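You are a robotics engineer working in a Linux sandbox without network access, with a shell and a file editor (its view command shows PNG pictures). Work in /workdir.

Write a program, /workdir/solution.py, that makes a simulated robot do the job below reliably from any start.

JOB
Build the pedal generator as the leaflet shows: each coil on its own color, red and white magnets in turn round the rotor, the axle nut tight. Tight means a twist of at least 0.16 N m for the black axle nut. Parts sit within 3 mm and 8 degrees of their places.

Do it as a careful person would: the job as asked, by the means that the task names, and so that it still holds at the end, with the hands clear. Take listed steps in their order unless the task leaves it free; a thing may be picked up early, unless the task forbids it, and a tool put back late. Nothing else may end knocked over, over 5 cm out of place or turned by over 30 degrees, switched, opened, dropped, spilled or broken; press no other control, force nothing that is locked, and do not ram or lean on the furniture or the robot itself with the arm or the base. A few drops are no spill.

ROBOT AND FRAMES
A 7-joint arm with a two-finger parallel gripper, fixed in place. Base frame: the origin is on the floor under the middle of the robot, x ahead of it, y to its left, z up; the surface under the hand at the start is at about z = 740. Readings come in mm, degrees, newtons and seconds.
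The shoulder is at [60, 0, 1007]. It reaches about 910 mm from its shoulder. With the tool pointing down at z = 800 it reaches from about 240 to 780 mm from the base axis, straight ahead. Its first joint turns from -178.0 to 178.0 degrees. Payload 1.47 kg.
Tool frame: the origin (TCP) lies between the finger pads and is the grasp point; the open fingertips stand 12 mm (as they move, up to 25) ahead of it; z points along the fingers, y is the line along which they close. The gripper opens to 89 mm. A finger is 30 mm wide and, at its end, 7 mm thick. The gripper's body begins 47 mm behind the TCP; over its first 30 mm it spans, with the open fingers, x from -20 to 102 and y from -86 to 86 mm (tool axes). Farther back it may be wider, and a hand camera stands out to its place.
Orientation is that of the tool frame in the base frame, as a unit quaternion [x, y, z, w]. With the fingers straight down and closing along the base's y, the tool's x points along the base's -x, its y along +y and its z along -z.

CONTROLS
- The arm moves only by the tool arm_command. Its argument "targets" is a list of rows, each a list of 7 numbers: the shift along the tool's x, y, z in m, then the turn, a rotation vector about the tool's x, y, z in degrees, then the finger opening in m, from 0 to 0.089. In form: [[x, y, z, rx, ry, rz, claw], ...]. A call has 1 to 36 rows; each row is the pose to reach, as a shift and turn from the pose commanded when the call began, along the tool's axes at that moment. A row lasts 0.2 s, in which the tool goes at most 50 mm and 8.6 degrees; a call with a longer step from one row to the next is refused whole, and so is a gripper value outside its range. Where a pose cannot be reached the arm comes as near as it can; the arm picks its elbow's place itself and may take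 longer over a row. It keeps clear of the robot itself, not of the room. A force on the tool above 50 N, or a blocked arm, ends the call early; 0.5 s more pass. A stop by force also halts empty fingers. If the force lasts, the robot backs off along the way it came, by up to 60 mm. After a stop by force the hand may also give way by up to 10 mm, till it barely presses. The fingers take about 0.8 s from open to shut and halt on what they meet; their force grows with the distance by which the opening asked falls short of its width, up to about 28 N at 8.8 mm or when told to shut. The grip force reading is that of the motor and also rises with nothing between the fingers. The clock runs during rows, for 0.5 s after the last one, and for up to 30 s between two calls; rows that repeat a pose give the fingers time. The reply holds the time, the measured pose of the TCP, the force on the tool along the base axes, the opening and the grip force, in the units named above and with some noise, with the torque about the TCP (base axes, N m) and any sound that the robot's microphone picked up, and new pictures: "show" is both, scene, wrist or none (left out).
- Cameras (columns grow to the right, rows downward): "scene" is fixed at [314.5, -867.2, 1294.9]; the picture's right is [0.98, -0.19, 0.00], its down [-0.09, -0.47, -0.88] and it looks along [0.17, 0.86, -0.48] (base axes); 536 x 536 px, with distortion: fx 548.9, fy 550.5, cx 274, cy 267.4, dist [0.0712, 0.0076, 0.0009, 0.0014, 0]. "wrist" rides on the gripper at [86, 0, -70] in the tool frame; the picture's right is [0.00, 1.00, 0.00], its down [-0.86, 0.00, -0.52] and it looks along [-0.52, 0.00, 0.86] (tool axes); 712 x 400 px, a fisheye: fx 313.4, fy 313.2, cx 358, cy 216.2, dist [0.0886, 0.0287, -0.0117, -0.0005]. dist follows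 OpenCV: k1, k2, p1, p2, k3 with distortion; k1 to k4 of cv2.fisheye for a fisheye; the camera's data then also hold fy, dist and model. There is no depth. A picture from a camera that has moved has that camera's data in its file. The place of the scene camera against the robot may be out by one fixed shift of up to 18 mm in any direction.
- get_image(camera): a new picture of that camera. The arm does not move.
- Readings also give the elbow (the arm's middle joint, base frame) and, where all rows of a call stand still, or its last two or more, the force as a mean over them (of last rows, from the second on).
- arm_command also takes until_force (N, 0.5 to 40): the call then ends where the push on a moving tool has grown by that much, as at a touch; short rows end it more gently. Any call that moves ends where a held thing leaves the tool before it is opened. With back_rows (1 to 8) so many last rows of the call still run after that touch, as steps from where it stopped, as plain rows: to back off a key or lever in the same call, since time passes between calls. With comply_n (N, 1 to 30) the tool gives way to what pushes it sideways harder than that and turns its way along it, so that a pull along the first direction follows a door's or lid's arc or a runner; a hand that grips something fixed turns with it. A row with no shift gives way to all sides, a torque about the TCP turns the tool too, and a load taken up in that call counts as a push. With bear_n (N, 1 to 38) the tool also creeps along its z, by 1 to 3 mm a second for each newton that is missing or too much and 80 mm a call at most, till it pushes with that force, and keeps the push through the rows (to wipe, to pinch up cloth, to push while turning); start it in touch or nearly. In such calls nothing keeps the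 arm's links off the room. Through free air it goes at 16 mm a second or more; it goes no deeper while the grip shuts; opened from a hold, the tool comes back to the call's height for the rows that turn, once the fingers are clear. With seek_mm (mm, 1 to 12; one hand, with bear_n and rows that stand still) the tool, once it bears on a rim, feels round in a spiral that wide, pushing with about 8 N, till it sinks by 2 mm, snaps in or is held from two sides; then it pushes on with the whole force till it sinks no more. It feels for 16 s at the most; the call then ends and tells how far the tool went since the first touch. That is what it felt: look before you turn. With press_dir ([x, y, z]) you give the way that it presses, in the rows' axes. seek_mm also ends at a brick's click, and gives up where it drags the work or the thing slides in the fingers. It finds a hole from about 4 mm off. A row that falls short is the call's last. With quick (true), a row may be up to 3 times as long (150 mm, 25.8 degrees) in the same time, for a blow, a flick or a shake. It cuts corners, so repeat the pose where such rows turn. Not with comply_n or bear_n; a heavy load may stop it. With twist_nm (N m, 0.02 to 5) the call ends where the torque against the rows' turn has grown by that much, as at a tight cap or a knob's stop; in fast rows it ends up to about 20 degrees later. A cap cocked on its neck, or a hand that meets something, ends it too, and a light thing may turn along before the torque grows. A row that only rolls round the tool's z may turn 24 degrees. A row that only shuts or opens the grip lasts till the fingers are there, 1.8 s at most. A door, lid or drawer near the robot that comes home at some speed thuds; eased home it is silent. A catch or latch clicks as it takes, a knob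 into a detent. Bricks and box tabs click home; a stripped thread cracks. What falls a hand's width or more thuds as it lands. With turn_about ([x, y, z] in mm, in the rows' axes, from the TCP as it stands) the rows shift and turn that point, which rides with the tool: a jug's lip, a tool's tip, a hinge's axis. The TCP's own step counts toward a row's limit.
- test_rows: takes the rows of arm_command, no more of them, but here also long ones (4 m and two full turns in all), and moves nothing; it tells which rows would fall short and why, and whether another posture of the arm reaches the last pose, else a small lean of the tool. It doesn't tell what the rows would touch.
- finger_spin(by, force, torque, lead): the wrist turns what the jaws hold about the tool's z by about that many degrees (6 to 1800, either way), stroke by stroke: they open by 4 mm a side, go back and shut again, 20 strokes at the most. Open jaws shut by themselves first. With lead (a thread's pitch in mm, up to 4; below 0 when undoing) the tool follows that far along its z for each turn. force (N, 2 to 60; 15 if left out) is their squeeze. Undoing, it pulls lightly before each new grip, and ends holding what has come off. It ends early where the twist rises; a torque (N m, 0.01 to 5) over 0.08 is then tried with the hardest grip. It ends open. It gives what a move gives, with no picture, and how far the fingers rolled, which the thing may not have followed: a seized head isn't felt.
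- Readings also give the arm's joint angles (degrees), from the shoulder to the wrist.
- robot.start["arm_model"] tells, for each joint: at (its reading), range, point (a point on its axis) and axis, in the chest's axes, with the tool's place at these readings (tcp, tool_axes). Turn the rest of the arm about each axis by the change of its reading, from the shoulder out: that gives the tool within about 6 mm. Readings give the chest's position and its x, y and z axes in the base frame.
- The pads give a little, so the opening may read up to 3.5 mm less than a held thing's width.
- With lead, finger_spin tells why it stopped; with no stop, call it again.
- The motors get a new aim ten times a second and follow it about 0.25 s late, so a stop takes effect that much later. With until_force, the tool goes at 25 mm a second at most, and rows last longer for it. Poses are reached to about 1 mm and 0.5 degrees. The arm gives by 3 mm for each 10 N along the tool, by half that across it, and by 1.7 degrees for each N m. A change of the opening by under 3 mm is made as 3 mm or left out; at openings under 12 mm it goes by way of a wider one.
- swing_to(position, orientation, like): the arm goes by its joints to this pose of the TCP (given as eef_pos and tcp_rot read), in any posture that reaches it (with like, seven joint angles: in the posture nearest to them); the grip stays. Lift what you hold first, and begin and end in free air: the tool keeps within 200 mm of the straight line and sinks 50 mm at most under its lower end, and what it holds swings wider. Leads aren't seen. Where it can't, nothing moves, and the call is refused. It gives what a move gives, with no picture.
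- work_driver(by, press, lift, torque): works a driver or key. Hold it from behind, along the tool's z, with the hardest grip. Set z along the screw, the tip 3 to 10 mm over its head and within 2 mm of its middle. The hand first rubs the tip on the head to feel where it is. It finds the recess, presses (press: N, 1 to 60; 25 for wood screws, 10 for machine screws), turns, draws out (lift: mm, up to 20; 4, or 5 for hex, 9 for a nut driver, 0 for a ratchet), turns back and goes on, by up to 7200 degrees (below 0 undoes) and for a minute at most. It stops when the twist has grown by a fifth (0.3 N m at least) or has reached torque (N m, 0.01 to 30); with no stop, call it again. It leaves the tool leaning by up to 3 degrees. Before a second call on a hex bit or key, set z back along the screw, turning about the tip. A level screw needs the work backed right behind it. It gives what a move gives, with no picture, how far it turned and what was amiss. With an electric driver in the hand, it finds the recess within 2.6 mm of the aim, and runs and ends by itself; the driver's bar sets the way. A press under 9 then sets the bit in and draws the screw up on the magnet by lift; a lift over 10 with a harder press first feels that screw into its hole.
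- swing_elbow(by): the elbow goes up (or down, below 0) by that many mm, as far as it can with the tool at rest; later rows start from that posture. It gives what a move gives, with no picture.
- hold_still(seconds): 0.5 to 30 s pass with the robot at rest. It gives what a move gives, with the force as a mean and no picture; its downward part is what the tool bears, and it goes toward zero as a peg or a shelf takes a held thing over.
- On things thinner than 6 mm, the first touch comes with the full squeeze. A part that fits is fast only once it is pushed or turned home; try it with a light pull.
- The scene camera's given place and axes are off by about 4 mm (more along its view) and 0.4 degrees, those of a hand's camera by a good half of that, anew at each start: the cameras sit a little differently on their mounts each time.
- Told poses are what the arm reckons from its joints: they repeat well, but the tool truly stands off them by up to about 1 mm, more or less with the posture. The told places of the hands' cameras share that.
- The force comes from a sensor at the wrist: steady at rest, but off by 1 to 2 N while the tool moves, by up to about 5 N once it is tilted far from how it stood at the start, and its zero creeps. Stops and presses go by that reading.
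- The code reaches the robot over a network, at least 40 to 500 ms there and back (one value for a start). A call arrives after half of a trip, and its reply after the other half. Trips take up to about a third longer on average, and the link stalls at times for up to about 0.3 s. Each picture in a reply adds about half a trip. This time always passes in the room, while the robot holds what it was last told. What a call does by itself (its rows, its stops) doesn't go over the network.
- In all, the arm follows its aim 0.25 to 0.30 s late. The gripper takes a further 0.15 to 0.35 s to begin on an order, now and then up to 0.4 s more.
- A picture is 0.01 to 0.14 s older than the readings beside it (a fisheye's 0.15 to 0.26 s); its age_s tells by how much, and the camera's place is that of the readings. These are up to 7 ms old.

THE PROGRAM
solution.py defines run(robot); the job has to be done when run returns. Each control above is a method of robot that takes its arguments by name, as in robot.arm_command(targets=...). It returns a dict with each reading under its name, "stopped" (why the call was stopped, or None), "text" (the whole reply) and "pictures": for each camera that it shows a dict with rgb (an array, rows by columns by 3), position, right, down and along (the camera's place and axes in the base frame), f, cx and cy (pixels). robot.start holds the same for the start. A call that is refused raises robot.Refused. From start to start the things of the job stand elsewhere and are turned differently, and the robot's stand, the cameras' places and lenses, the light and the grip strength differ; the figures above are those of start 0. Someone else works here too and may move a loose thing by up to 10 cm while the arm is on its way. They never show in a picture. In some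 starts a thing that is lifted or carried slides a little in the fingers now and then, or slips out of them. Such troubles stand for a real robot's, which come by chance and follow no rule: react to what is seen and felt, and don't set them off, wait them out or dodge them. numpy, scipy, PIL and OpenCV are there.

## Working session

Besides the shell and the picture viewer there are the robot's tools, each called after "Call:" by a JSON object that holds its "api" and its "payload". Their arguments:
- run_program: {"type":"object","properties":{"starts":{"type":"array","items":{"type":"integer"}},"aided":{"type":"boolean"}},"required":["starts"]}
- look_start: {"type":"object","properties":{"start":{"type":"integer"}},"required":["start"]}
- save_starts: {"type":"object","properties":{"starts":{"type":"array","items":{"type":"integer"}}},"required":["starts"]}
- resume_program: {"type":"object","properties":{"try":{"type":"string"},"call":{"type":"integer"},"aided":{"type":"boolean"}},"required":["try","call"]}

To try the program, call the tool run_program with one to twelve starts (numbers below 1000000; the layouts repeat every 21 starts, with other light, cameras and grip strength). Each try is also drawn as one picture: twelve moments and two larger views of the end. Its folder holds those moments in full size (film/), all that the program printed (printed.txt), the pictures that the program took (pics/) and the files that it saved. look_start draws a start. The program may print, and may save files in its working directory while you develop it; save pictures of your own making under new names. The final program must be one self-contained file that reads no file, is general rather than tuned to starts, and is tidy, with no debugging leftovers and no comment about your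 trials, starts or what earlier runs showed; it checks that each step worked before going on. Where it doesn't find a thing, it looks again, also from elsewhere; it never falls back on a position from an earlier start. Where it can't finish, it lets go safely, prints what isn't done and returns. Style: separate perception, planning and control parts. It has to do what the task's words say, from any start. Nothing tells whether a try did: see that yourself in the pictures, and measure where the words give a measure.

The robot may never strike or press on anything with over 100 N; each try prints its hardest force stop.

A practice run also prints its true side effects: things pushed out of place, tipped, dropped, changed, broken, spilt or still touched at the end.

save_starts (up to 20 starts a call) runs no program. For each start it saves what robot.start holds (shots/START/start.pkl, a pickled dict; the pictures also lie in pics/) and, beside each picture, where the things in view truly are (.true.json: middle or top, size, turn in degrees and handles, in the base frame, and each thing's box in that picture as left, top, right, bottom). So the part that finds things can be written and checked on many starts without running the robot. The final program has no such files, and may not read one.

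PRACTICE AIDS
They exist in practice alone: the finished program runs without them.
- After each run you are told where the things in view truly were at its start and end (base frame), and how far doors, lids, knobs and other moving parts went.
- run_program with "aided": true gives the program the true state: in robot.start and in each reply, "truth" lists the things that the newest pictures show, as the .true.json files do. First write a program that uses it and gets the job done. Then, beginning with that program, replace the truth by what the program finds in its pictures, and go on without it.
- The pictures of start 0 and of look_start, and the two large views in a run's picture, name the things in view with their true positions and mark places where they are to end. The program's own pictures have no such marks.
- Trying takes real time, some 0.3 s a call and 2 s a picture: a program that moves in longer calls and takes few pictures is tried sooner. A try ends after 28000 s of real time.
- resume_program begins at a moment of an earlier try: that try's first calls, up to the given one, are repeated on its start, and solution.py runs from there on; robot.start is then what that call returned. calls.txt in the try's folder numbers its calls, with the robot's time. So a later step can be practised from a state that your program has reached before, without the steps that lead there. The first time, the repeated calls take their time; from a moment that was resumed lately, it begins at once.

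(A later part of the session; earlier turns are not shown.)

```bash
cd /workdir/dev; cat vw.py see.py
```

```text
CAMERA_SEAT = np.array([85.7, 0.0, -70.3])
TABLE_COLOUR = np.array([0.56, 0.61, 0.59])
# Middle and spread of the hue, range of the saturation, and least brightness.
HUES = {"red": (0, 12, 0.5, 2, 0.15), "blue": (222, 16, 0.45, 2, 0.2), "green": (128, 22, 0.4, 2, 0.2),
        "yellow": (50, 9, 0.62, 2, 0.35), "teal": (182, 14, 0.45, 2, 0.15), "brass": (40, 18, 0.58, 2, 0.15),
        "wood": (36, 10, 0.25, 0.58, 0.35)}


def fingertip(opening):
    """How far the fingertips stand ahead of the TCP; the fingers swing on links of 55 mm."""
    return np.sqrt(55.0 ** 2 - (opening / 2 - 9.0) ** 2) - 30.0


def finger_solids(opening):
    tip, inner, solids = fingertip(opening), opening / 2, []
    for side in (-1, 1):
        solids += [box((-15.5, side * inner, tip - 16), (15.5, side * (inner + 7), tip)),
                   box((-15.5, side * inner, tip - 62), (15.5, side * (inner + 13), tip - 15)),
                   box((-16, side * inner, tip - 85), (16, side * (inner + 22), tip - 40)),
                   box((-8, side * inner, tip - 100), (8, side * (inner + 42), tip - 52))]
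    return solids


class View:
    """One picture of the wrist camera, with the lens model and the hand that stands in its way."""

    def __init__(self, picture, tool, opening):
        self.rgb = np.asarray(picture["rgb"])
        self.image = cv2.GaussianBlur(self.rgb.astype(np.float32), (0, 0), 0.7)
        self.focal = np.array([picture["f"], picture["fy"]])
        self.centre = np.array([picture["cx"], picture["cy"]])
        self.lens = np.asarray(picture["dist"], float)
        axes = Rotation.from_matrix(np.array([picture[k] for k in ("right", "down", "along")]).T).as_matrix()
        self.told = frame(carry(tool, CAMERA_SEAT), axes)
        self.told_tool, self.opening = tool, opening
        self.remount(np.eye(4))

    @cached_property
    def colours(self):
        """A mask for each colour of the job, with the table top as the white balance."""
        red, green, blue = self.image.transpose(2, 0, 1)
        table = (np.ptp(self.image, axis=2) < 0.25 * green) & (green > 70) & (green > 0.5125 * (red + blue))
        balance = np.median(self.image[table], 0) if table.mean() > 0.02 else TABLE_COLOUR * 255
        even = np.float32(self.image * (TABLE_COLOUR / balance))
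        hue, saturation, value = cv2.cvtColor(even, cv2.COLOR_RGB2HSV).transpose(2, 0, 1)
        masks = {name: (np.abs(wrap(hue - middle)) < spread) & (saturation > low) & (saturation < high) & (value > dim)
                 for name, (middle, spread, low, high, dim) in HUES.items()}
        pale = even.min(2)
        greenish = even[..., 1] > 0.515 * (even[..., 0] + even[..., 2])
        masks["table"] = greenish & (saturation < 0.2) & (value > 0.3) & (value < 0.75)
        masks["steel"] = ~greenish & (saturation < 0.25) & (value > 0.25)
        masks["white"] = (saturation < 0.2) & (pale > 0.4) & (masks["steel"] | (pale > 0.68))
        masks["paper"] = (saturation < 0.15) & (pale > 0.68)
        masks["black"] = (value < 0.34) & (np.ptp(even, axis=2) < 0.07)
        masks["plate"] = masks["black"] | masks["blue"] | masks["green"] | masks["yellow"]
        masks["generator"] = masks["plate"] | masks["steel"] | masks["teal"]
        return {name: mask.astype(np.uint8) for name, mask in masks.items()}

    @cached_property
    def edge_maps(self):
        """How well an edge is shown at or near each pixel, for each of eight directions of its normal."""
        across, down = (cv2.Sobel(self.image, -1, *order, scale=0.125) for order in ((1, 0), (0, 1)))
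        xx, yy, xy = (across * across).sum(2), (down * down).sum(2), (across * down).sum(2)
        slope, direction = np.sqrt(xx + yy), np.arctan2(2 * xy, xx - yy)
        strength = slope * slope / (slope * slope + 60)
        maps = [strength * np.maximum(np.cos(direction - np.float32(k * np.pi / 4)), 0) for k in range(8)]
        return np.uint8(255 * np.array([cv2.GaussianBlur(one, (0, 0), 0.8) for one in maps]))

    def remount(self, correction):
        """Applies a correction of the camera's seat on the hand."""
        self.pose = self.told @ correction
        self.eye = self.pose[:3, 3]
        self.fingers = [solid.moved(self.told_tool) for solid in finger_solids(self.opening)]
        self.finger_row = self.project(np.vstack([solid.corners() for solid in self.fingers]))[:, 1].min() - 8

    def bend(self, angle):
        a2, k = angle * angle, self.lens
        return angle * (1 + a2 * (k[0] + a2 * (k[1] + a2 * (k[2] + a2 * k[3]))))

    def project(self, points):
        q = (points - self.eye) @ self.pose[:3, :3]
        off = np.hypot(q[..., 0], q[..., 1]) + 1e-9
        angle = np.minimum(np.arctan2(off, q[..., 2]), 1.4)
        return q[..., :2] * (self.bend(angle) / off)[..., None] * self.focal + self.centre

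    def rays(self, pixels):
        q = (np.asarray(pixels, float) - self.centre) / self.focal
        bent = np.linalg.norm(q, axis=-1, keepdims=True) + 1e-9
        table = np.linspace(0, 1.4, 400)
        angle = np.interp(bent, self.bend(table), table)
        return np.concatenate([q / bent * np.sin(angle), np.cos(angle)], -1) @ self.pose[:3, :3].T

    def on_level(self, pixels, z):
        rays = self.rays(pixels)
        return self.eye + rays * (z - self.eye[2]) / np.minimum(rays[..., 2:], -1e-3)

    def shows(self, points, blockers=()):
        pixels = self.project(points)
        seen = np.all((pixels > 3) & (pixels < np.array(self.rgb.shape[1::-1]) - 4), -1)
        seen &= np.linalg.norm((pixels - self.centre) / self.focal, axis=-1) < 1.15
        aside = np.abs((points - self.told_tool[:3, 3]) @ self.told_tool[:3, 1])
        doubtful = seen & (pixels[..., 1] > self.finger_row) & (aside > self.opening / 2 + 2)
        if doubtful.any():
            seen[doubtful] = ~np.any([solid.hides(points[doubtful], self.eye, 1.2) for solid in self.fingers], 0)
        for solid in blockers:
            seen &= ~solid.hides(points, self.eye, 0.8)
        return seen

    def sample(self, image, pixels):
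        flat = pixels.reshape(len(pixels), -1, 2).astype(np.float32)
        values = cv2.remap(image, flat, None, cv2.INTER_LINEAR, borderMode=cv2.BORDER_REPLICATE)
        return values.reshape(pixels.shape[:-1] + image.shape[2:])

    def outline(self, shape, pose, blockers=()):
        """The shape's visible edge samples: their points (shape's frame), pixels and normals in the picture."""
        points, tangents = shape.visible(carry(invert(pose), self.eye))
        seen = self.shows(carry(pose, points), blockers)
        points, tangents = points[seen], tangents[seen]
        pixels = self.project(carry(pose, points))
        along = unit(self.project(carry(pose, points + 0.2 * tangents)) - pixels)
        return points, pixels, along[:, ::-1] * (1, -1)

    def find_edges(self, pixels, normals, reach):
        """For each sample, the offset along its normal to the likeliest edge within reach, and its strength."""
        steps = np.arange(-np.ceil(2 * reach) - 2, np.ceil(2 * reach) + 3) / 2
        grid = pixels[:, None, None] + normals[:, None, None] * steps[:, None, None] \
            + (normals[:, ::-1] * (1, -1))[:, None, None] * np.array([-1.2, 0, 1.2])[:, None]
        profile = self.sample(self.image, grid).mean(2)
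        slope = np.linalg.norm(profile[:, 2:] - profile[:, :-2], axis=-1)
        before, here, after = slope[:, :-2], slope[:, 1:-1], slope[:, 2:]
        strength = here / (here + 10) * ((here >= before) & (here > after))
        best = np.argmax(strength * np.exp(-(steps[2:-2] / reach) ** 2), 1)
        pick = np.arange(len(best)), best
        fine = (after - before)[pick] / np.maximum(4 * (2 * here - before - after)[pick], 1e-3)
        return steps[2:-2][best] + np.clip(fine, -0.25, 0.25), strength[pick]
WORKSPACE = (-120, -900), (960, 640)
SURE, LIKELY = 0.5, 0.33    # agreements at which a thing is taken as found at once, or for want of a better spot
LETTER = 0.2                # the least contrast of a magnet's letter


def stiffness(spread, axes=np.eye(3)):
    """How firmly a pose is known: spreads along and about these axes (mm, degrees), as an information matrix."""
    both = np.kron(np.eye(2), axes)
    return both @ np.diag(np.r_[spread[:3], np.radians(spread[3:])] ** -2.0) @ both.T


FLAT = stiffness((30, 30, 0.01, 0.01, 0.01, 30))
TILTED = stiffness((30, 30, 0.1, 15, 15, 30))
SLIDING = stiffness((1, 1, 0.01, 0.01, 0.01, 0.01))
GUIDED = stiffness((0.3, 0.3, 3, 0.5, 0.5, 2))
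FREE = stiffness((30, 30, 30, 5, 5, 30))


def refine(shape, pose, view, prior, reaches=(3, 3, 2, 1.5, 1.2), blockers=(), expected=None, others=()):
    """Fits a pose to the edges in a view; the prior holds it near the first pose, or near expected(pose).

    Other views help to fix the turn; each of them may see the thing a few pixels off."""
    first, slips = pose, np.zeros((1 + len(others), 2))
    prior = block_diag(prior, 1e6 * np.eye(2), 0.2 * np.eye(2 * len(others)))
    for reach in reaches:
        rows, offsets, strengths = [], [], []
        for k, one in enumerate((view, *others)):
            points, pixels, normals = one.outline(shape, pose, blockers)
            if len(points) >= 8:
                points = carry(pose, points)
                slopes = ((one.project(points + 0.1 * np.eye(3)[:, None]) - pixels) * normals).sum(-1).T * 10
                rows.append(np.hstack([slopes, np.cross(points - pose[:3, 3], slopes), np.kron(np.eye(len(slips))[k], normals)]))
                offset, strength = one.find_edges(pixels + slips[k], normals, reach)
                offsets.append(offset)
                strengths.append(strength)
        if not rows:
            break
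        rows, offsets, strengths = map(np.concatenate, (rows, offsets, strengths))
        pull, step = prior @ np.r_[difference(expected(pose) if expected else first, pose), -slips.ravel()], np.zeros(len(prior))
        for _ in range(4):
            weights = strengths ** 2 / (1 + ((offsets - rows @ step) / (reach / 3)) ** 2)
            step = np.linalg.solve(rows.T @ (rows * weights[:, None]) + prior, rows.T @ (weights * offsets) + pull)
        pose, slips = nudge(pose, step[:6]), slips + step[6:].reshape(-1, 2)
    return pose


def agreement(view, kind, pose, blockers=()):
    """How well the view shows this thing's edges and colour at this pose (0 to 1), and how much of it is in sight."""
    points, pixels, normals = view.outline(kind.shape, pose, blockers)
    if len(points) < 8:
        return 0.0, 0.0
    offsets, strengths = view.find_edges(pixels, normals, 1.5)
    edges = np.mean(strengths * np.exp(-(offsets / 0.9) ** 2))
    colour = view.sample(view.colours[kind.colour], view.project(carry(pose, kind.inwards(points)))).mean()
    return edges * (0.5 + min(colour, 0.5)), len(points) / len(kind.shape.visible(carry(invert(pose), view.eye))[0])


def mean_agreement(views, kind, pose, blockers=()):
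    """The agreement of several views, each of which may see the thing a millimetre or two off; close ones count more."""
    scores, weights = np.array([agreement(view, kind, refine(kind.shape, pose, view, SLIDING, (3, 1.5), blockers), blockers)
                                for view in views]).T
    weights = weights * [(300 / np.linalg.norm(view.eye - pose[:3, 3])) ** 2 for view in views]
    return scores @ weights / (weights.sum() + 0.03)


def resting(kind, pose, level):
    """The pose, raised or lowered till the thing's lowest point is on this level."""
    lowest = pose[2, 3] if kind.tilts == (0,) else carry(pose, kind.shape.edges[:, 0])[:, 2].min()
    return shift(z=level - lowest) @ pose


def levelled(pose):
    return shift(*pose[:2, 3], TABLE) @ turn("z", azimuth(pose[:, 0]))


@cache
def stances(kind):
    """The ways a thing may rest on level 0 with its middle over the origin, and which of them are flat."""
    spins = np.arange(0, 360 / kind.symmetry, 15 if kind.small else 5) if kind.symmetry else [0]
    poses, flat = [], []
    for tilt in kind.tilts:
        for bearing in range(0, 180 if tilt == 90 else 360, 15 if tilt > 20 else 45 if tilt else 360):
            for spin in spins:
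                pose = turn("z", bearing) @ turn("x", tilt) @ turn("z", spin) @ shift(z=-kind.height / 2)
                poses.append(resting(kind, pose, 0))
                flat.append(tilt == 0 or (tilt == 90 and spin % 90 == 0))
    return np.array(poses), np.array(flat)


def scan(kind, poses, views, spot, radius, step):
    """Slides each pose over a grid round the spot; gives its best score and where that is."""
    grid = np.mgrid[-radius:radius + 0.1:step, -radius:radius + 0.1:step, 0:1].reshape(3, -1).T
    grid = grid[np.linalg.norm(grid, axis=1) <= radius + 0.1]
    axes, origins = poses[:, :3, :3], poses[:, :3, 3] + (*spot[:2], 0)
    total = np.zeros((len(poses), len(grid)))
    for view in views:
        which, sample = np.nonzero(kind.shape.facing(np.einsum("sji,sj->si", axes, view.eye - origins)))
        thinning = max(1, len(which) // (60 * len(poses)))
        which, edges = which[::thinning], kind.shape.edges[sample[::thinning]]
        points, ahead, inner = (view.project(np.einsum("sij,sj->si", axes[which], local) + origins[which])
                                for local in (edges[:, 0], edges[:, 0] + 0.2 * edges[:, 1], kind.inwards(edges[:, 0])))
        direction = np.round(np.arctan2(*((ahead - points) * (1, -1)).T) * 8 / np.pi).astype(int) % 8
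        height, width = view.rgb.shape[:2]
        slide = np.round(view.project(spot + grid) - view.project(spot)).astype(int) @ (1, width)
        firsts, counts = np.searchsorted(which, np.arange(len(poses))), np.bincount(which)[:, None]
        for image, pixels, plane, weight in ((view.edge_maps, points, direction, 1 / 255),
                                             (view.colours[kind.colour], inner, 0, 0.2)):
            index = np.round(pixels).astype(int) @ (1, width) + plane * height * width
            total += weight * np.add.reduceat(image.take(index[:, None] + slide, mode="clip"), firsts, dtype=np.int32) / counts
    return total.max(1), grid[total.argmax(1)] + (*spot[:2], 0)


def nearest_views(views, kind, spot, blockers=()):
    """The closest views that show most of a thing at this spot."""
    rim = spot + np.c_[regular_polygon(12, kind.radius), np.zeros(12)]
    shares = [view.shows(rim, blockers).mean() for view in views]
    ranked = sorted((np.linalg.norm(view.eye - spot) / share ** 2, k)
                    for k, (view, share) in enumerate(zip(views, shares)) if share > 0.45)
    return [views[k] for distance, k in ranked[:3] if distance < 2.5 * ranked[0][0]]


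def locate(kind, views, spot, radius, levels, blockers=(), doubt=lambda part: 0.0, hint=None):
    """The likeliest pose of a thing near the spot, and how well the views, the best one first, agree with it."""
    if not views:
        return None, 0.0
    poses, flat = stances(kind)
    level = np.r_[np.repeat(levels, flat.sum()), np.full((~flat).sum(), levels[0])]
< truncated lines 263-300 >
...ts z out of the lettered end."""
    (top, top_seen), (bottom, bottom_seen) = lettering(views, pose, UP), lettering(views, pose, -UP)
    right = top > LETTER if top_seen > bottom_seen else bottom < LETTER
    return pose if right else pose @ shift(z=17) @ turn("x", 180)


def camera_correction(sightings):
    """The change of the camera's seat on the hand with which these sightings (view, pose) of the stator agree best."""
    def misfit(unknown):
        correction, stator = nudge(np.eye(4), unknown[:6]), shift(*unknown[6:8], TABLE) @ turn("z", unknown[8])
        errors = [difference(view.told @ correction @ invert(view.pose) @ pose, stator) / (0.7, 0.7, 0.5, 0.004, 0.004, 0.003)
                  for view, pose in sightings]
        return np.concatenate(errors + [unknown[:6] / (1.3, 1.3, 4, 0.0025, 0.0025, 0.0025)])

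    last = sightings[-1][1]
    return nudge(np.eye(4), least_squares(misfit, np.r_[np.zeros(6), last[:2, 3], azimuth(last[:, 0])], loss="soft_l1", f_scale=2).x[:6])


class Floor:
    """A map of the table in cells of 2 mm, which tells how many of the views show a colour at each cell."""

    def __init__(self, views, low, high, z):
        self.low, self.views = np.array(low[:2], float), views
        x, y = np.mgrid[low[0]:high[0]:2.0, low[1]:high[1]:2.0]
        self.points = np.dstack([x, y, np.full(x.shape, z)])
        self.pixels = [view.project(self.points).astype(np.float32) for view in views]
        self.weights = [view.shows(self.points) * (400 / np.linalg.norm(self.points - view.eye, axis=-1)) ** 2 for view in views]
        self.cover = sum(self.weights)

    def share(self, colour):
        seen = sum(view.sample(view.colours[colour], pixels) * weights
                   for view, pixels, weights in zip(self.views, self.pixels, self.weights))
        return np.float32(seen / (self.cover + 0.1))

    def outside(self, solids, margin):
        free = np.ones(self.cover.shape, bool)
        for solid in solids:
            reach = np.linalg.norm(solid.half) + margin
            first, last = np.int32(np.maximum((solid.pose[:2, 3] - self.low + [[-reach], [reach]]) / 2, 0))
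            near = slice(first[0], last[0] + 1), slice(first[1], last[1] + 1)
            free[near] &= solid.distance(self.points[near]) > margin
        return free

    def blobs(self, mask, least_area):
        """The points of each connected patch of the mask that covers at least this area, the largest first."""
        mask = cv2.morphologyEx(np.uint8(mask), cv2.MORPH_OPEN, np.ones((3, 3)))
        _, labels, stats, _ = cv2.connectedComponentsWithStats(mask)
        areas = 4 * stats[:, cv2.CC_STAT_AREA]
        return [self.points[labels == k][:, :2] for k in np.argsort(-areas) if k and areas[k] > least_area]

    def peaks(self, kind, allowed=True):
        """Spots where the kind's colour gathers in about its size, the likeliest first."""
        share, size = self.share(kind.colour) * allowed, kind.radius / 2
        inner, outer = (cv2.blur(cv2.blur(share, (n, n)), (n // 2 | 1,) * 2) for n in (int(1.5 * size) | 1, int(3.5 * size) | 1))
        spots, response = [], np.float32((inner - outer) * allowed)
        while len(spots) < kind.count + 5 and response.max() > 0.05:
            cell = np.unravel_index(response.argmax(), response.shape)
            spots.append(self.points[cell])
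            cv2.circle(response, cell[::-1], int(0.65 * kind.radius) + 3, 0, -1)
        return spots


def box_round(points, top):
    (x, y), (length, width), angle = cv2.minAreaRect(np.float32(points))
    corner = np.array([length / 2 + 1, width / 2 + 1])
    return box((*-corner, TABLE - 20), (*corner, top)).moved(shift(x, y) @ turn("z", angle))


def leaflet_solid(points, stator):
    """The leaflet on its stand, from the straight foot of the white patch that it makes on the map."""
    towards, best = azimuth(points.mean(0) - stator[:2]), (0,)
    for bearing in towards + np.arange(-45, 45, 0.5):
        depth = points @ turn("z", bearing)[:2, 0]
        rise = np.convolve(np.bincount(np.int32(depth - depth.min())), np.r_[np.ones(5), -np.ones(5)])
        best = max(best, (rise.max(), bearing, depth.min() + rise.argmax() - 5))
    _, bearing, foot = best
    depth, across = (points @ turn("z", bearing)[:2, :2]).T
    across = across[(depth > foot) & (depth < foot + 25)]
    base = turn("z", bearing) @ shift(foot, 0, TABLE) @ turn("y", 28)
    return box((0, across.min() - 5, -150), (300, across.max() + 5, 330)).moved(base)


class Scene:
    """What is known of the table: the views taken, the parts found and what stands in the way."""

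    def __init__(self):
        self.views, self.correction = [], np.eye(4)
        self.stator, self.parts, self.boards, self.fixtures = None, [], [], []
        self.table_edge = None

    def add(self, view):
        view.remount(self.correction)
        self.views.append(view)

    def of_kind(self, kind):
        return [part for part in self.parts if part.kind is kind]

    def solids(self, without=()):
        own = [solid for part in (self.stator, *self.parts) if part not in without for solid in part.solids]
        return own + self.boards + self.fixtures

    def blockers(self, part, spot):
        """The solids of other parts that could hide something at this spot."""
        return [solid for other in (self.stator, *self.parts) if other is not part
                and np.linalg.norm(other.centre - spot) < other.kind.radius + 70 for solid in other.solids]

    def base(self, kind):
        return self.stator if kind is STATOR else self.of_kind(kind)[0]

    def loose(self, kind):
        return [part for part in self.of_kind(kind) if part.base is None]

    def missing(self):
        return [kind for kind in LOOSE_KINDS if len(self.of_kind(kind)) < kind.count]

    def riders(self, base):
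        """The parts that are fitted to the base, or to a part that is."""
        return [part for part in self.parts if part.base and base in (part.base, part.base.base)]

    def assembly(self, base):
        """The base with what rides on it, as one kind of thing. On the stator, the riders only hide edges."""
        shape, riders = Shape(), self.riders(base)
        covered = any(part.kind is COVER for part in riders)
        for part in (base, *riders):
            pose = invert(base.pose) @ part.pose
            if base is self.stator and part is not base:
                shape.solids += [solid.moved(pose) for solid in part.kind.shape.solids]
            elif not (covered and part.kind in MAGNETS):
                shape.include(HUB if covered and part.kind is ROTOR else part.kind.shape, pose)
        return replace(base.kind, shape=shape)

    def displace(self, base, pose):
        change = pose @ invert(base.pose)
        for part in (base, *self.riders(base)):
            part.pose = change @ part.pose

    def track(self, view, with_rotor=False, blockers=()):
        """Takes the pose of the stator, and of the rotor on it, from a new view; tells whether it is about where it was."""
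        for base in [self.stator] + self.of_kind(ROTOR) * with_rotor:
            kind, fits = self.assembly(base), []
            for spin in [0] if base is self.stator else sorted(range(-90, 90, 5), key=abs):
                pose = refine(kind.shape, base.pose @ turn("z", spin), view, FLAT, (6, 4, 3, 2, 1.5, 1.2), blockers)
                score, in_sight = agreement(view, kind, pose, blockers)
                fits.append((score - abs(spin) / 2000, pose))
                if spin == 0 and (score > 0.4 or len(self.riders(base)) > 8):
                    break
            score, pose = max(fits, key=lambda fit: fit[0])
            note("  " + kind.name, difference(pose, base.pose)[[0, 1, 5]] * (1, 1, 57), "%.2f %.2f" % (score, in_sight), len(fits))
            if score > LIKELY:
                self.displace(base, pose)
            elif base is self.stator and in_sight > 0.1:
                return False
        return True

    def seated(self, kind, place, view):
        """The pose of a part of this kind at this place in the generator, or None if the view doesn't show it there."""
        blockers = self.blockers(None, place[:3, 3])
        pose = refine(kind.shape, place, view, GUIDED, blockers=blockers)
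        note("  seated", difference(pose, place) * (1, 1, 1, 57, 57, 57), "%.2f %.2f" % agreement(view, kind, pose, blockers))
        near = np.linalg.norm(difference(pose, place)[:3]) < 3
        return pose if near and agreement(view, kind, pose, blockers)[0] > LIKELY else None

    def sight_stator(self, view, low, high):
        """The stator's pose as this view alone shows it, or None."""
        kind = self.assembly(self.stator) if self.stator else STATOR
        covered = any(rotor.base for rotor in self.of_kind(ROTOR))
        for spot in Floor([view], low, high, PLATE).peaks(replace(STATOR, colour="generator") if covered else STATOR)[:3]:
            pose, _ = locate(STATOR, nearest_views([view], STATOR, spot), spot, 30, (TABLE,))
            if pose is not None:
                ray = (pose[:3, 3] - view.eye) / np.linalg.norm(pose[:3, 3] - view.eye)
                fits = [refine(kind.shape, frame(depth * ray) @ pose, view, FREE, (4, 3, 2, 1.5, 1.2)) for depth in (-10, -5, 0, 5, 10)]
                pose = max(fits, key=lambda fit: agreement(view, kind, fit)[0])
                score, in_sight = agreement(view, kind, pose)
                if score > SURE and in_sight > 0.4:
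                    return pose

    def calibrate(self, near):
        """Finds the stator in each view, and corrects the camera's seat by the sightings that agree most."""
        sightings = [(view, self.sight_stator(view, near - 220, near + 220)) for view in self.views]
        sightings = [(view, pose) for view, pose in sightings if pose is not None]
        if not sightings:
            return False
        groups = [[one for one in sightings if np.linalg.norm(difference(one[1], pose)[:3]) < 15] for _, pose in sightings]
        group = max(groups, key=len)
        group = [(view, STATOR.nearest_alike(pose, group[0][1])) for view, pose in group]
        self.correction = camera_correction(group)
        view, pose = sightings[-1]
        pose = view.told @ self.correction @ invert(view.pose) @ pose
        for one in self.views:
            one.remount(self.correction)
        self.stator = Part(STATOR, refine(STATOR.shape, levelled(pose), view, FLAT))
        return True

    def map_table(self):
        """Finds the boards, the cloth, the leaflet and the edge of the table in all the views."""
        floor = Floor(self.views, *WORKSPACE, BOARD - 2)
        wood, table = floor.share("wood"), floor.share("table")
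        bare = cv2.morphologyEx(np.uint8(wood + table > 0.6), cv2.MORPH_OPEN, np.ones((15, 15)))
        self.table_edge = cv2.convexHull(np.float32(np.vstack(floor.blobs(bare, 15000))))
        self.boards = [box_round(points, BOARD) for points in floor.blobs(self.on_table(floor) & (wood > 0.6), 12000)]
        self.fixtures = [box_round(points, TABLE + 50) for points in floor.blobs(floor.share("teal") > 0.6, 5000)]
        far = np.linalg.norm(floor.points[..., :2], axis=-1) > 500
        paper = cv2.morphologyEx(np.uint8(far & (floor.share("white") > 0.4)), cv2.MORPH_CLOSE, np.ones((5, 5)))
        ahead = [points for points in floor.blobs(paper, 5000) if np.ptp(points, axis=0).max() > 200]
        self.fixtures += [leaflet_solid(points, self.stator.centre) for points in ahead[:1]]

    def on_table(self, floor):
        corners = np.int32((self.table_edge[:, 0] - floor.low)[:, ::-1] / 2)
        return cv2.erode(cv2.fillConvexPoly(np.zeros(floor.cover.shape, np.uint8), corners, 1), np.ones((7, 7))) > 0

    def rest_doubt(self, part):
        """How unlikely it is that a part rests like this, given where the boards are."""
        inset = -min([99.0] + [Solid(board.pose, (*board.half[:2], 500)).distance(part.centre) for board in self.boards])
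        if not part.flat:
            return 0.1 * (inset > 5 or inset < -part.kind.radius - 8)
        on_board = resting(part.kind, part.pose, BOARD)[2, 3] < part.pose[2, 3] + 1
        return 0.15 * (inset < -3 if on_board else inset > 0)

    def find(self, kind, floor):
        """Adds the parts of this kind that are still unknown and that the map's views show."""
        allowed = self.on_table(floor) & floor.outside([s for s in self.solids() if s not in self.boards], 4)
        found = []
        for spot in floor.peaks(kind, allowed):
            if sum(score > SURE for _, score in found) >= kind.count - len(self.of_kind(kind)):
                break
            blockers = self.blockers(None, spot)
            views = nearest_views(floor.views, kind, spot, blockers)
            found.append(locate(kind, views, spot, 12 if kind.small else 18, (TABLE, BOARD), blockers, self.rest_doubt))
        for pose, score in sorted(found, key=lambda one: -one[1]):
            if score > LIKELY and len(self.of_kind(kind)) < kind.count:
                part = Part(kind, letter_up(floor.views, pose) if kind in MAGNETS else pose, self.views.index(floor.views[0]))
                if all(np.linalg.norm(part.centre - other.centre) > 13 for other in self.parts):
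                    self.parts.append(part)
                    note("  found", kind.name, part.centre, "tilt %.0f score %.2f" % (part.tilt, score))

    def find_parts(self, views, low, high):
        floor = Floor(views, low, high, BOARD + 8)
        for kind in self.missing():
            self.find(kind, floor)

    def refit(self, part, view):
        """Takes a loose part's pose from a new view; tells whether it is still about where it was."""
        views, blockers = self.views[part.since:], self.blockers(part, part.centre)
        others = nearest_views([one for one in views if one is not view], part.kind, part.centre, blockers)
        pose, _ = locate(part.kind, [view] + others[:2], part.centre, 6, (TABLE, BOARD), blockers, self.rest_doubt, None if part.flat else part.pose)
        score, in_sight = agreement(view, part.kind, pose, blockers)
        note("refit", part.kind.name, Part(part.kind, pose).centre - part.centre, "tilt %.0f>%.0f score %.2f %.2f" % (part.tilt, Part(part.kind, pose).tilt, score, in_sight))
        if score > LIKELY:
            part.pose = letter_up(views, pose) if part.kind in MAGNETS else pose
        return score > LIKELY

    def ring_colours(self):
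        """The colour of the ring round each post."""
        def vote(post, colour):
            ring = carry(self.stator.pose, np.c_[post + regular_polygon(16, 16), np.full(16, PLATE - TABLE)])
            return sum(view.sample(view.colours[colour], view.project(ring)) @ view.shows(ring).astype(float) for view in views)

        views = [view for view in self.views if agreement(view, STATOR, self.stator.pose)[0] > LIKELY]
        return [max(COILS, key=lambda colour: vote(post, colour)) for post in POSTS]
```

```bash
cd /workdir/dev; cat arm.py plan.py
```

```text
WIDE = 89.0


def hand_axes(bearing, lean=0.0):
    """Fingers down, the camera on the side of this bearing; a positive lean tips the fingers that way."""
    return turn("z", bearing) @ turn("x", 180) @ turn("y", lean)


class Kinematics:
    """The arm's joints, to tell in advance which poses it reaches and in what posture."""

    def __init__(self, start):
        model, chest = start["arm_model"], np.array(start["chest position"], float)
        self.rest, self.limits = np.radians(model["at"]), np.radians(model["range"])
        self.points, self.axes = np.array(model["point"]) + chest, unit(np.array(model["axis"], float))
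        self.tcp = np.array(model["tcp"]) + chest
        self.tool = Rotation.from_matrix(np.array(model["tool_axes"]).T).as_matrix()
        self.shoulder = self.points[0]

    def forward(self, joints):
        rotation, offset = np.tile(np.eye(3), (len(joints), 1, 1)), np.zeros((len(joints), 3))
        points, axes = [], []
        for point, axis, angle in zip(self.points, self.axes, (joints - self.rest).T):
            points.append(rotation @ point + offset)
            axes.append(rotation @ axis)
            rotation = rotation @ Rotation.from_rotvec(np.outer(angle, axis)).as_matrix()
            offset = points[-1] - rotation @ point
        return rotation @ self.tcp + offset, rotation @ self.tool, np.stack(points, 1), np.stack(axes, 1)

    def solve(self, poses):
        """Elbow-up postures for the poses: joint angles (degrees), whether each is reached, and the joints' places."""
        poses = np.reshape(poses, (-1, 4, 4))
        goal, goal_axes = poses[:, :3, 3], poses[:, :3, :3]
        wrist = goal - 250 * goal_axes[:, :, 2] - self.shoulder
        joints = np.tile(np.radians([0.0, 10, 0, 90, 0, 80, 0]), (len(poses), 1))
        joints[:, 0] = np.arctan2(wrist[:, 1], wrist[:, 0])
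        rest = self.forward(joints)[1].transpose(0, 2, 1) @ goal_axes
        joints[:, 6] = np.arctan2(rest[:, 1, 0] - rest[:, 0, 1], rest[:, 0, 0] + rest[:, 1, 1])
        low, high = (self.limits[:6] + np.radians([8, -8])).T
        low[3], high[3] = np.radians([30, 162])
        for _ in range(25):
            tcp, tool, points, axes = self.forward(joints)
            error = np.hstack([(goal - tcp) / 300, Rotation.from_matrix(goal_axes @ tool.transpose(0, 2, 1)).as_rotvec()])
            jacobian = np.concatenate([np.cross(axes, tcp[:, None] - points) / 300, axes], 2)
            jacobian[:, 2] = 0
            step = (jacobian @ np.linalg.solve(jacobian.transpose(0, 2, 1) @ jacobian + 1e-3 * np.eye(6), error[..., None]))[..., 0]
            joints += step * np.minimum(1, 0.4 / (np.abs(step).max(1, keepdims=True) + 1e-9))
            joints[:, :6] = np.clip(joints[:, :6], low, high)
        return wrap(np.degrees(joints)), np.linalg.norm(error, axis=1) < 0.003, points


def swing_and_twist(start, end, near=0.0):
    """The turn between two poses as a tilt (rotation vector) and a roll about the tool's z (degrees, nearest to `near`)."""
    axis = np.cross(start[:3, 2], end[:3, 2])
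    tilt = unit(axis) * np.radians(angle_between(start[:3, 2], end[:3, 2]))
    rest = (cv2.Rodrigues(tilt)[0] @ start[:3, :3]).T @ end[:3, :3]
    return tilt, near + wrap(azimuth(rest[:, 0]) - near)


def glide(start, end, stride=45.0, roll_near=0.0):
    """Poses on the straight way from start to end, each within one row's reach of the last."""
    tilt, roll = swing_and_twist(start, end, roll_near)
    way, lean = end[:3, 3] - start[:3, 3], np.degrees(np.linalg.norm(tilt))
    count = int(max(1, np.ceil(np.linalg.norm(way) / stride), np.ceil(lean / 7)))
    room = np.sqrt((8.2 * count) ** 2 - lean ** 2)
    spins = int(np.ceil(max(abs(roll) - room, 0) / 23))
    apart = np.sign(roll) * min(abs(roll), 23 * spins)

    def at(share, rolled):
        return nudge(start, np.r_[way, tilt] * share) @ turn("z", (roll - apart) * share + rolled)

    half = count // 2
    return ([at(k / count, 0) for k in range(1, half + 1)]
            + [at(half / count, apart * k / spins) for k in range(1, spins + 1)]
            + [at(k / count, apart) for k in range(half + 1, count + 1)])


def within_row(start, end):
    step = difference(invert(start) @ end, np.eye(4))
    rolls_only = np.linalg.norm(step[:3]) < 0.01 and np.linalg.norm(step[3:5]) < 1e-4
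    return np.linalg.norm(step[:3]) < 49 and np.degrees(np.linalg.norm(step[3:])) < (23.5 if rolls_only else 8.4)
TRAVEL_FLOOR = TABLE + AXLE_TOP + 12    # nothing of the hand or its load goes lower on the way
HAND_BODY = [box((-24, -54, -77), (24, 54, -47)), box((-39, -54, -160), (39, 54, -77)), box((-58, -17, -116), (-34, 17, -75)),
             box((24, -19, -97), (105, 19, -54)), cylinder(46, -280, -160)]


@cache
def hand_points(opening):
    """Points on the hand, and the clearance that each is to keep."""
    fingers = finger_solids(opening)
    tips = np.vstack([solid.surface(3.5) for solid in fingers[0::4]])
    shafts = np.vstack([solid.surface(6) for solid in fingers[1::4]])
    rest = np.vstack([solid.surface(9) for solid in fingers[2::4] + fingers[3::4] + HAND_BODY])
    return np.vstack([tips, shafts, rest]), np.r_[np.full(len(tips), 1.2), np.full(len(shafts), 2.0), np.full(len(rest), 4.0)]


@cache
def hand_corners(opening):
    points = hand_points(opening)[0]
    return points[ConvexHull(points).vertices]


def clear(points, margins, solids):
    if (points[:, 2] - margins).min() < TABLE:
        return False
    low, high = points.min(0), points.max(0)
    for solid in solids:
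        if np.linalg.norm(np.clip(solid.pose[:3, 3], low, high) - solid.pose[:3, 3]) < np.linalg.norm(solid.half) + 5:
            if (solid.distance(points) < margins).any():
                return False
    return True


def hand_clear(tool, opening, solids, leeway=0.0):
    points, margins = hand_points(round(opening))
    return clear(carry(tool, points), margins - leeway, solids)


def way_out(tool):
    """The direction, as near to straight up as can be, in which open fingers slide off a thing."""
    return unit(UP - tool[:3, 1] * tool[2, 1])


def raised(tool, opening, floor, direction=UP, load=()):
    """The tool, moved along the direction till the hand and its load (points, tool frame) are just above the floor."""
    lowest = carry(tool, np.vstack([hand_corners(round(opening)), *load]))[:, 2].min()
    return frame(direction * (floor - lowest) / direction[2]) @ tool


@dataclass
class Grip:
    """How the fingers take a part: the tool's pose in the part's frame, and the width between them."""
    tool: np.ndarray
    width: float
    cost: float = 0.0

    @property
    def straight(self):
        return angle_between(self.tool[:3, 2], -UP) < 7


def straight_grips(kind):
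    """Grips along the part's axis, as it is to be put in its place."""
    def grip(bite, aside):
        return Grip(shift(aside, 0, kind.height - bite + fingertip(kind.width)) @ hand_axes(0), kind.width,
                    abs(aside) / 4 + (kind.bite - bite) / 2)

    bites = [bite for bite in kind.bite - np.array([0, 1, 2.5, 4.5]) if bite > 5.5]
    asides = (0, 3, -3) if kind is NUT or not kind.small else (0, 4, -4, 8, -8)
    return sorted((grip(bite, aside) for bite in bites for aside in asides), key=lambda one: one.cost)


@cache
def leaning_grips(kind):
    """Grips from all round a line of closing, to fetch a part from afar or to set it upright."""
    length = kind.bite + 2 if kind is ROTOR else kind.height
    if kind in MAGNETS:
        sides = [(np.eye(4), 14, 11, 8.5), (turn("z", 90), 22, 7, 8.5), (turn("x", 90), 17, 11, 7)]
    else:
        sides = [(np.eye(4), kind.width, 0, length / 2)] + [(turn("x", 90), length, 8, 8)] * (kind.small and length > kind.radius)
    grips = []
    for side, width, across, along in sides:
        patch = np.mgrid[-across:across:11j, 0:0:1j, -along:along:15j].reshape(3, -1).T
        for lean in range(-180, 180, 15) if kind in MAGNETS else (0, 8, -8, 16, -16, 24, -24, 32, -32, 45, -45, 60, -60, 75, -75):
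            for aside in (0, 5, -5, 9, -9):
                for depth in np.arange(along - 1.5, -5, -2):
                    tool = hand_axes(0, lean) @ shift(aside, 0, depth - fingertip(width))
                    x, _, z = carry(invert(tool), patch).T
                    held = np.mean((np.abs(x) < 15) & (z < fingertip(width)))
                    if held > (0.2 if kind.small else 0.4):
                        grips.append(Grip(shift(z=kind.height - length / 2) @ side @ tool, width, 1 / held + abs(aside) / 10))
    return grips


def like_poses(kind, pose):
    """The poses of the part that the fingers can't tell from this one."""
    if kind.symmetry:
        spins = range(0, 360, 180 if kind in MAGNETS else 60 if kind is ROTOR else 15)
    else:
        spins = azimuth(pose[2, :2]) + np.arange(0, 360, 15)
    poses = [pose @ turn("z", spin) for spin in spins]
    if kind.reversible:
        poses += [one @ shift(z=kind.height) @ turn("y", 180) for one in poses]
    return [one for one in poses if one[2, 2] > -0.5 or not kind.reversible]


@dataclass
class Transfer:
    """A planned way to take a part: the grip, the tool's pose for it and how far the fingers open."""
    grip: Grip
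    pick: np.ndarray
    gap: float


@dataclass(eq=False)
class Seat:
    """A part's place: its pose on the stator or the rotor, and how far above that it meets its post, pocket or hub."""
    kind: Kind
    base: Kind
    pose: np.ndarray
    entry: float
    drop: float = 0.0       # from how high it is let slide, where the fingers have no room


def plan_seats(scene, shoulder):
    """The places of all parts in the leaflet's order; the coils from the farthest post on."""
    inward = carry(invert(scene.stator.pose), shoulder)[:2]
    posts = sorted(zip(POSTS, scene.ring_colours()), key=lambda one: one[0] @ inward)
    plate, rotor = PLATE - TABLE, PLATE - TABLE + SLEEVE.height
    seats = [Seat(COILS[colour], STATOR, shift(*post, plate), POST_HEIGHT) for post, colour in posts]
    seats += [Seat(SLEEVE, STATOR, shift(z=plate), AXLE_TOP - plate, 13), Seat(ROTOR, STATOR, shift(z=rotor), AXLE_TOP - rotor)]
    seats += [Seat(MAGNETS[k % 2], ROTOR, turn("z", 45 * k) @ shift(POCKET_RADIUS, 0, POCKET_FLOOR), POCKET_DEPTH) for k in range(8)]
    cover, bearing = POCKET_FLOOR + RED_MAGNET.height - 0.6, rotor + HUB_TOP
    seats += [Seat(kind, ROTOR, shift(z=z), HUB_TOP - z) for kind, z in ((COVER, cover), (PULLEY, cover + COVER.height))]
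    return seats + [Seat(kind, STATOR, shift(z=z), AXLE_TOP - z) for kind, z in ((BEARING, bearing), (NUT, bearing + BEARING.height))]


@dataclass
class LeadIn:
    """How a close-fitting part is led in: tipped so that one corner or side dips in, slid to the wall there, and set upright."""
    pivot: np.ndarray
    tip: np.ndarray         # a rotation vector in degrees
    offsets: np.ndarray     # sideways: as it dips in, once it has slid, and once it is upright

    def pose(self, stage, depth):
        """The part's pose against its pose at the entry; stage 0 is dipped in, 1 slid, 2 upright and 3 back in the middle."""
        x, y = (np.interp(stage, range(4), [*column, 0]) for column in self.offsets.T)
        tipped = nudge(shift(*self.pivot), np.r_[0, 0, 0, np.radians(self.tip) * np.clip(2 - stage, 0, 1)])
        return shift(x, y, -depth) @ tipped @ shift(*-self.pivot)


def lead_ins(kind):
    """The ways to lead a part in; none for those that have play or a chamfer to guide them."""
    if kind in MAGNETS:
        offsets = np.array([(-1.7, -1.7), (1.0, 1.0), (1.0, 2.3)])
        return [LeadIn(np.array([11 * x, 7 * y]), np.array([-10 * y, 7 * x, 0]), offsets * (x, y))
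                for x, y in ((1, 1), (-1, -1), (1, -1), (-1, 1))]
    flats = regular_polygon(6, 1, 30) if kind in (COVER, PULLEY) else []
    return [LeadIn(16.3 * flat, 7 * np.cross(UP, (*flat, 0)), np.outer((2.4, -1.0, -1.0), flat)) for flat in flats]


class Planner:
    def __init__(self, kinematics, scene):
        self.kinematics, self.scene = kinematics, scene

    def reach_costs(self, tools, width):
        """How awkward each tool pose is for the arm (infinite if it is out of reach), and the wrist's roll there."""
        above = [raised(tool, width, TRAVEL_FLOOR + 10, way_out(tool)) for tool in tools]
        joints, reached, points = self.kinematics.solve(np.array([*tools, *above]))
        reached &= points[:, 3:, 2].min(1) > TABLE + 95
        for solid in self.scene.fixtures:
            reached &= solid.distance(points[:, 3:]).min(1) > 65
        rolls = joints[:len(tools), 6]
        return np.where(reached.reshape(2, -1).all(0), (rolls / 130) ** 4, np.inf), rolls

    def options(self, poses, grip, known):
        """The tool poses for the grip on these poses of a part that are in reach: (cost, roll, index), cheapest first."""
        tools = poses @ grip.tool
        fair = (tools[:, 2, 2] < -0.35) & (np.abs(tools[:, 2, 1]) < 0.7)
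        fair &= (hand_corners(round(grip.width)) @ tools[:, 2, :3].T).min(0) + tools[:, 2, 3] > TABLE + 1.2
        keys = {k: (k, grip.tool[:3, :3].tobytes()) for k in np.flatnonzero(fair)}
        new = [k for k in keys if keys[k] not in known]
        if new:
            known.update(zip([keys[k] for k in new], zip(*self.reach_costs(tools[new], grip.width))))
        return sorted((known[key][0] + 2 * abs(tools[k, 2, 1]), known[key][1], k) for k, key in keys.items() if known[key][0] < np.inf)

    @staticmethod
    def opens_freely(tool, width, gap, solids, leeway=0.0):
        """Whether the hand, opened to the gap, gets to this pose and shuts there without touching anything else."""
        out = way_out(tool)
        return all(hand_clear(frame(out * back) @ tool, opening, solids, leeway)
                   for back, opening in ((0, width), (0, gap), (12, gap), (30, gap), (60, gap), (110, gap)))

    def transfer(self, part, grips, goals, goal_costs):
        """The best way to take the part with one of the grips and put it at one of the goals, or None."""
        solids = self.scene.solids(without=[part])
        origins, goals = np.array(like_poses(part.kind, part.pose)), np.array(goals)
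        known_picks, known_places, best, least = {}, {}, None, np.inf

        def price(grip):
            steepest = [-(poses @ grip.tool)[:, 2, 2].min() for poses in (origins, goals)]
            return grip.cost + sum(np.arccos(np.clip(steepest, -1, 1))) if min(steepest) > 0.35 else np.inf

        for cost, grip in sorted(((price(grip), grip) for grip in grips), key=lambda one: one[0]):
            if cost + 0.3 >= least or cost == np.inf:
                break
            picks = self.options(origins, grip, known_picks)
            places = sorted(self.options(goals, grip, known_places), key=lambda one: one[0] + goal_costs[one[2]]) if picks else []
            for place_cost, roll, k in places:
                place_cost += cost + goal_costs[k]
                if place_cost < least and self.opens_freely(goals[k] @ grip.tool, grip.width, grip.width + 4, solids):
                    tries = sorted((own + abs(turned - roll) / 400 + (slack < 10), j, slack) for own, turned, j in picks for slack in (14, 7))
                    for pick_cost, j, slack in tries:
                        if pick_cost + place_cost < least and self.opens_freely(origins[j] @ grip.tool, grip.width, grip.width + slack, solids):
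                            least = pick_cost + place_cost
                            best = Transfer(grip, origins[j] @ grip.tool, grip.width + slack)
                    break
        return best

    def spare_spots(self, part):
        """Two spots of bare table within easy reach."""
        scene, shoulder = self.scene, self.kinematics.shoulder
        sector = shift(*shoulder[:2], TABLE + 4) @ turn("z", azimuth(scene.stator.centre - shoulder))
        radii, bearings = np.mgrid[280:640:15, -1.1:1.1:0.04].reshape(2, -1)
        spots = carry(sector, np.c_[radii * np.cos(bearings), radii * np.sin(bearings), 0 * radii])
        rooms = [solid.distance(spots) + 20 * (solid in scene.boards) for solid in scene.solids(without=[part])]
        rooms.append([cv2.pointPolygonTest(scene.table_edge, tuple(spot[:2]), True) for spot in spots])
        room = np.min(rooms, 0) - part.kind.radius
        cost = np.abs(radii - 430) / 10 + np.linalg.norm(spots - part.centre, axis=1) / 40 - np.minimum(room, 60)
        first = spots[cost.argmin()]
        return first, spots[np.where(np.linalg.norm(spots - first, axis=1) > 120, cost, np.inf).argmin()]

    def spare_goals(self, part):
        """Poses at spare spots with their costs: first upright ones, then ones on the side with the top to the robot."""
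        kind, spots = part.kind, self.spare_spots(part)
        tips = [("y", 0)] + [(axis, tip) for axis in ("xy" if kind in MAGNETS else "y") for tip in (15, -15) if part.tilt > 50]
        upright = [(turn("z", spin) @ turn(axis, tip), abs(tip) / 12) for spin in range(0, 360, 30) for axis, tip in tips]
        lying = [(turn("z", bearing) @ turn("y", -90) @ turn("z", spin), abs(bearing) / 30)
                 for bearing in (0, 30, -30, 60, -60) for spin in range(0, 360, 90)]
        for attitudes in (upright, lying):
            goals = [resting(kind, frame(spot) @ turn("z", azimuth(spot - self.kinematics.shoulder)) @ attitude @ shift(z=-kind.height / 2), TABLE)
                     for spot in spots for attitude, _ in attitudes]
            yield np.array(goals), np.array([cost + 0.5 * second for second in (0, 1) for _, cost in attitudes])

    def seat_goals(self, seat):
        """The poses in which a part may be let go at its seat, and their costs: a magnet is best seen from outside."""
        kind, pose = seat.kind, frame(UP * seat.drop) @ self.scene.base(seat.base).pose @ seat.pose
        spins = np.arange(0, 360, 360 // kind.symmetry if kind.symmetry and kind is not ROTOR else 15)
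        return np.array([pose @ turn("z", spin) for spin in spins]), 1.5 * (spins > 0) * (kind in MAGNETS)

    def fetch(self, parts, seat):
        """One of the parts and a way to take it: straight to the seat if that can be done, else to a spare spot."""
        for part in parts:
            if part.tilt < 50 or part.kind.reversible:
                if transfer := self.transfer(part, straight_grips(part.kind), *self.seat_goals(seat)):
                    return part, transfer
        for part in parts:
            for goals, costs in self.spare_goals(part):
                if transfer := self.transfer(part, leaning_grips(part.kind), goals, costs):
                    return part, transfer
        return None, None

    def place(self, grip, goals, costs, roll):
        """The best tool pose that brings a part in this grip to one of the goals, or None; the wrist's roll is best kept."""
        solids = self.scene.solids()
        options = sorted((cost + costs[k] + abs(turned - roll) / 400, k) for cost, turned, k in self.options(goals, grip, {}))
        for leeway in (0, 1.5):
            for _, k in options:
                if self.opens_freely(goals[k] @ grip.tool, grip.width, grip.width + 4, solids, leeway):
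                    return goals[k] @ grip.tool

    def lead_ins(self, kind, entry, grip):
        """The ways to lead the held part in at this entry that the arm reaches."""
        ways = lead_ins(kind)
        reached = self.kinematics.solve([entry @ way.pose(0, 0) @ grip.tool for way in ways])[1] if ways else []
        return [way for way, fine in zip(ways, reached) if fine] or ways

    def route(self, start, end, roll, opening, load=()):
        """Poses on a clear way between two raised poses, with the wrist rolling by about this much."""
        shoulder = self.kinematics.shoulder * (1, 1, 0)
        least = min(340, *(np.linalg.norm((pose[:3, 3] - shoulder)[:2]) for pose in (start, end)))
        for pull, lift in ((0, 0), (40, 30), (90, 60), (150, 120)):
            poses = glide(start, end, 45 - pull / 6, roll)
            for k, pose in enumerate(poses[:-1]):
                outward, bulge = (pose[:3, 3] - shoulder) * (1, 1, 0), np.sin(np.pi * (k + 1) / len(poses))
                radius = max(least, np.linalg.norm(outward) - pull * bulge)
                pose = frame(unit(outward) * radius - outward + UP * lift * bulge) @ pose
                lifted = raised(pose, opening, TRAVEL_FLOOR - 2, load=load)
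                poses[k] = lifted if lifted[2, 3] > pose[2, 3] else pose
            if all(hand_clear(pose, opening, self.scene.fixtures) for pose in poses[:-1]):
                break
        return poses
```

```bash
cd /workdir; grep -v -E "^(eef_pos|tcp_rot|wrist_force|mean force|ft_torque|gripper|joint|elbow|time_s|chest)" runs/018*/printed.txt | cut -c1-260
```

```text
241 552 refit nut [ 1.42  2.85 -0.  ] tilt 0>0 score 0.62 1.00
243 556   at pick [-0.11 -0.39 -0.41  0.    0.   -0.06] [-27.1  40.1   0.8  92.2  -0.7  47.7   7.6]
244 558   grip 29.6 27.6 [ 0.3 -0.6 -0.4] [0.07 0.05 0.01] straight True
245 560   in hand [-0.49  0.81 -0.35  0.06  0.25 -0.  ] 0.35 1.00
245 560   stator [ 0.51  0.05 -0.03] 0.78 0.95 1
248 564   down False [-0.41  0.02  9.15  0.17  0.18 -0.  ] [ 0.2 -0.6 -0.6] [0.12 0.06 0.02]
248 564 == 20
248 564 on [542.3 -73.4 873.7] [ 0.2 -0.6 -0.6] [0.12 0.06 0.02] 5.7 29.6 None
      time_s: 563.8
249 566 roll [542.4 -73.  871.6] [-5.   0.8  5.7] [0.13 0.05 0.04] 85.2 29.6 None
      time_s: 565.5
250 567 roll [542.5 -73.2 871.3] [-1.8 -0.7  3.6] [0.27 0.05 0.04] 163.3 29.6 None
      time_s: 567.1
251 568 pull [542.4 -73.2 871.3] [ 1.5 -1.3 -2.1] [ 0.27  0.06 -0.02] 163.3 29.6 None
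      time_s: 568.1
252 569 == 21
253 632 spin [542.1 -73.1 869.2] [ 0.7 -0.7 -0.6] [0.1  0.1  0.01] 151.7 44.5 None
      time_s: 631.8
253 632 == s0
254 693 spin [542.2 -73.4 866.3] [ 0.5 -0.9 -0.6] [0.13 0.07 0.01] 149.7 44.5 None
      time_s: 693.3
254 693 == s1
STOP: the twist at the wrist rose to the torque asked for
255 727 spin [542.5 -73.5 866.2] [ 0.5 -0.9 -0.8] [0.12 0.08 0.03] -1.7 44.5 the twist at the wrist rose to the torque asked for
      time_s: 727.1
255 727 == s2
```

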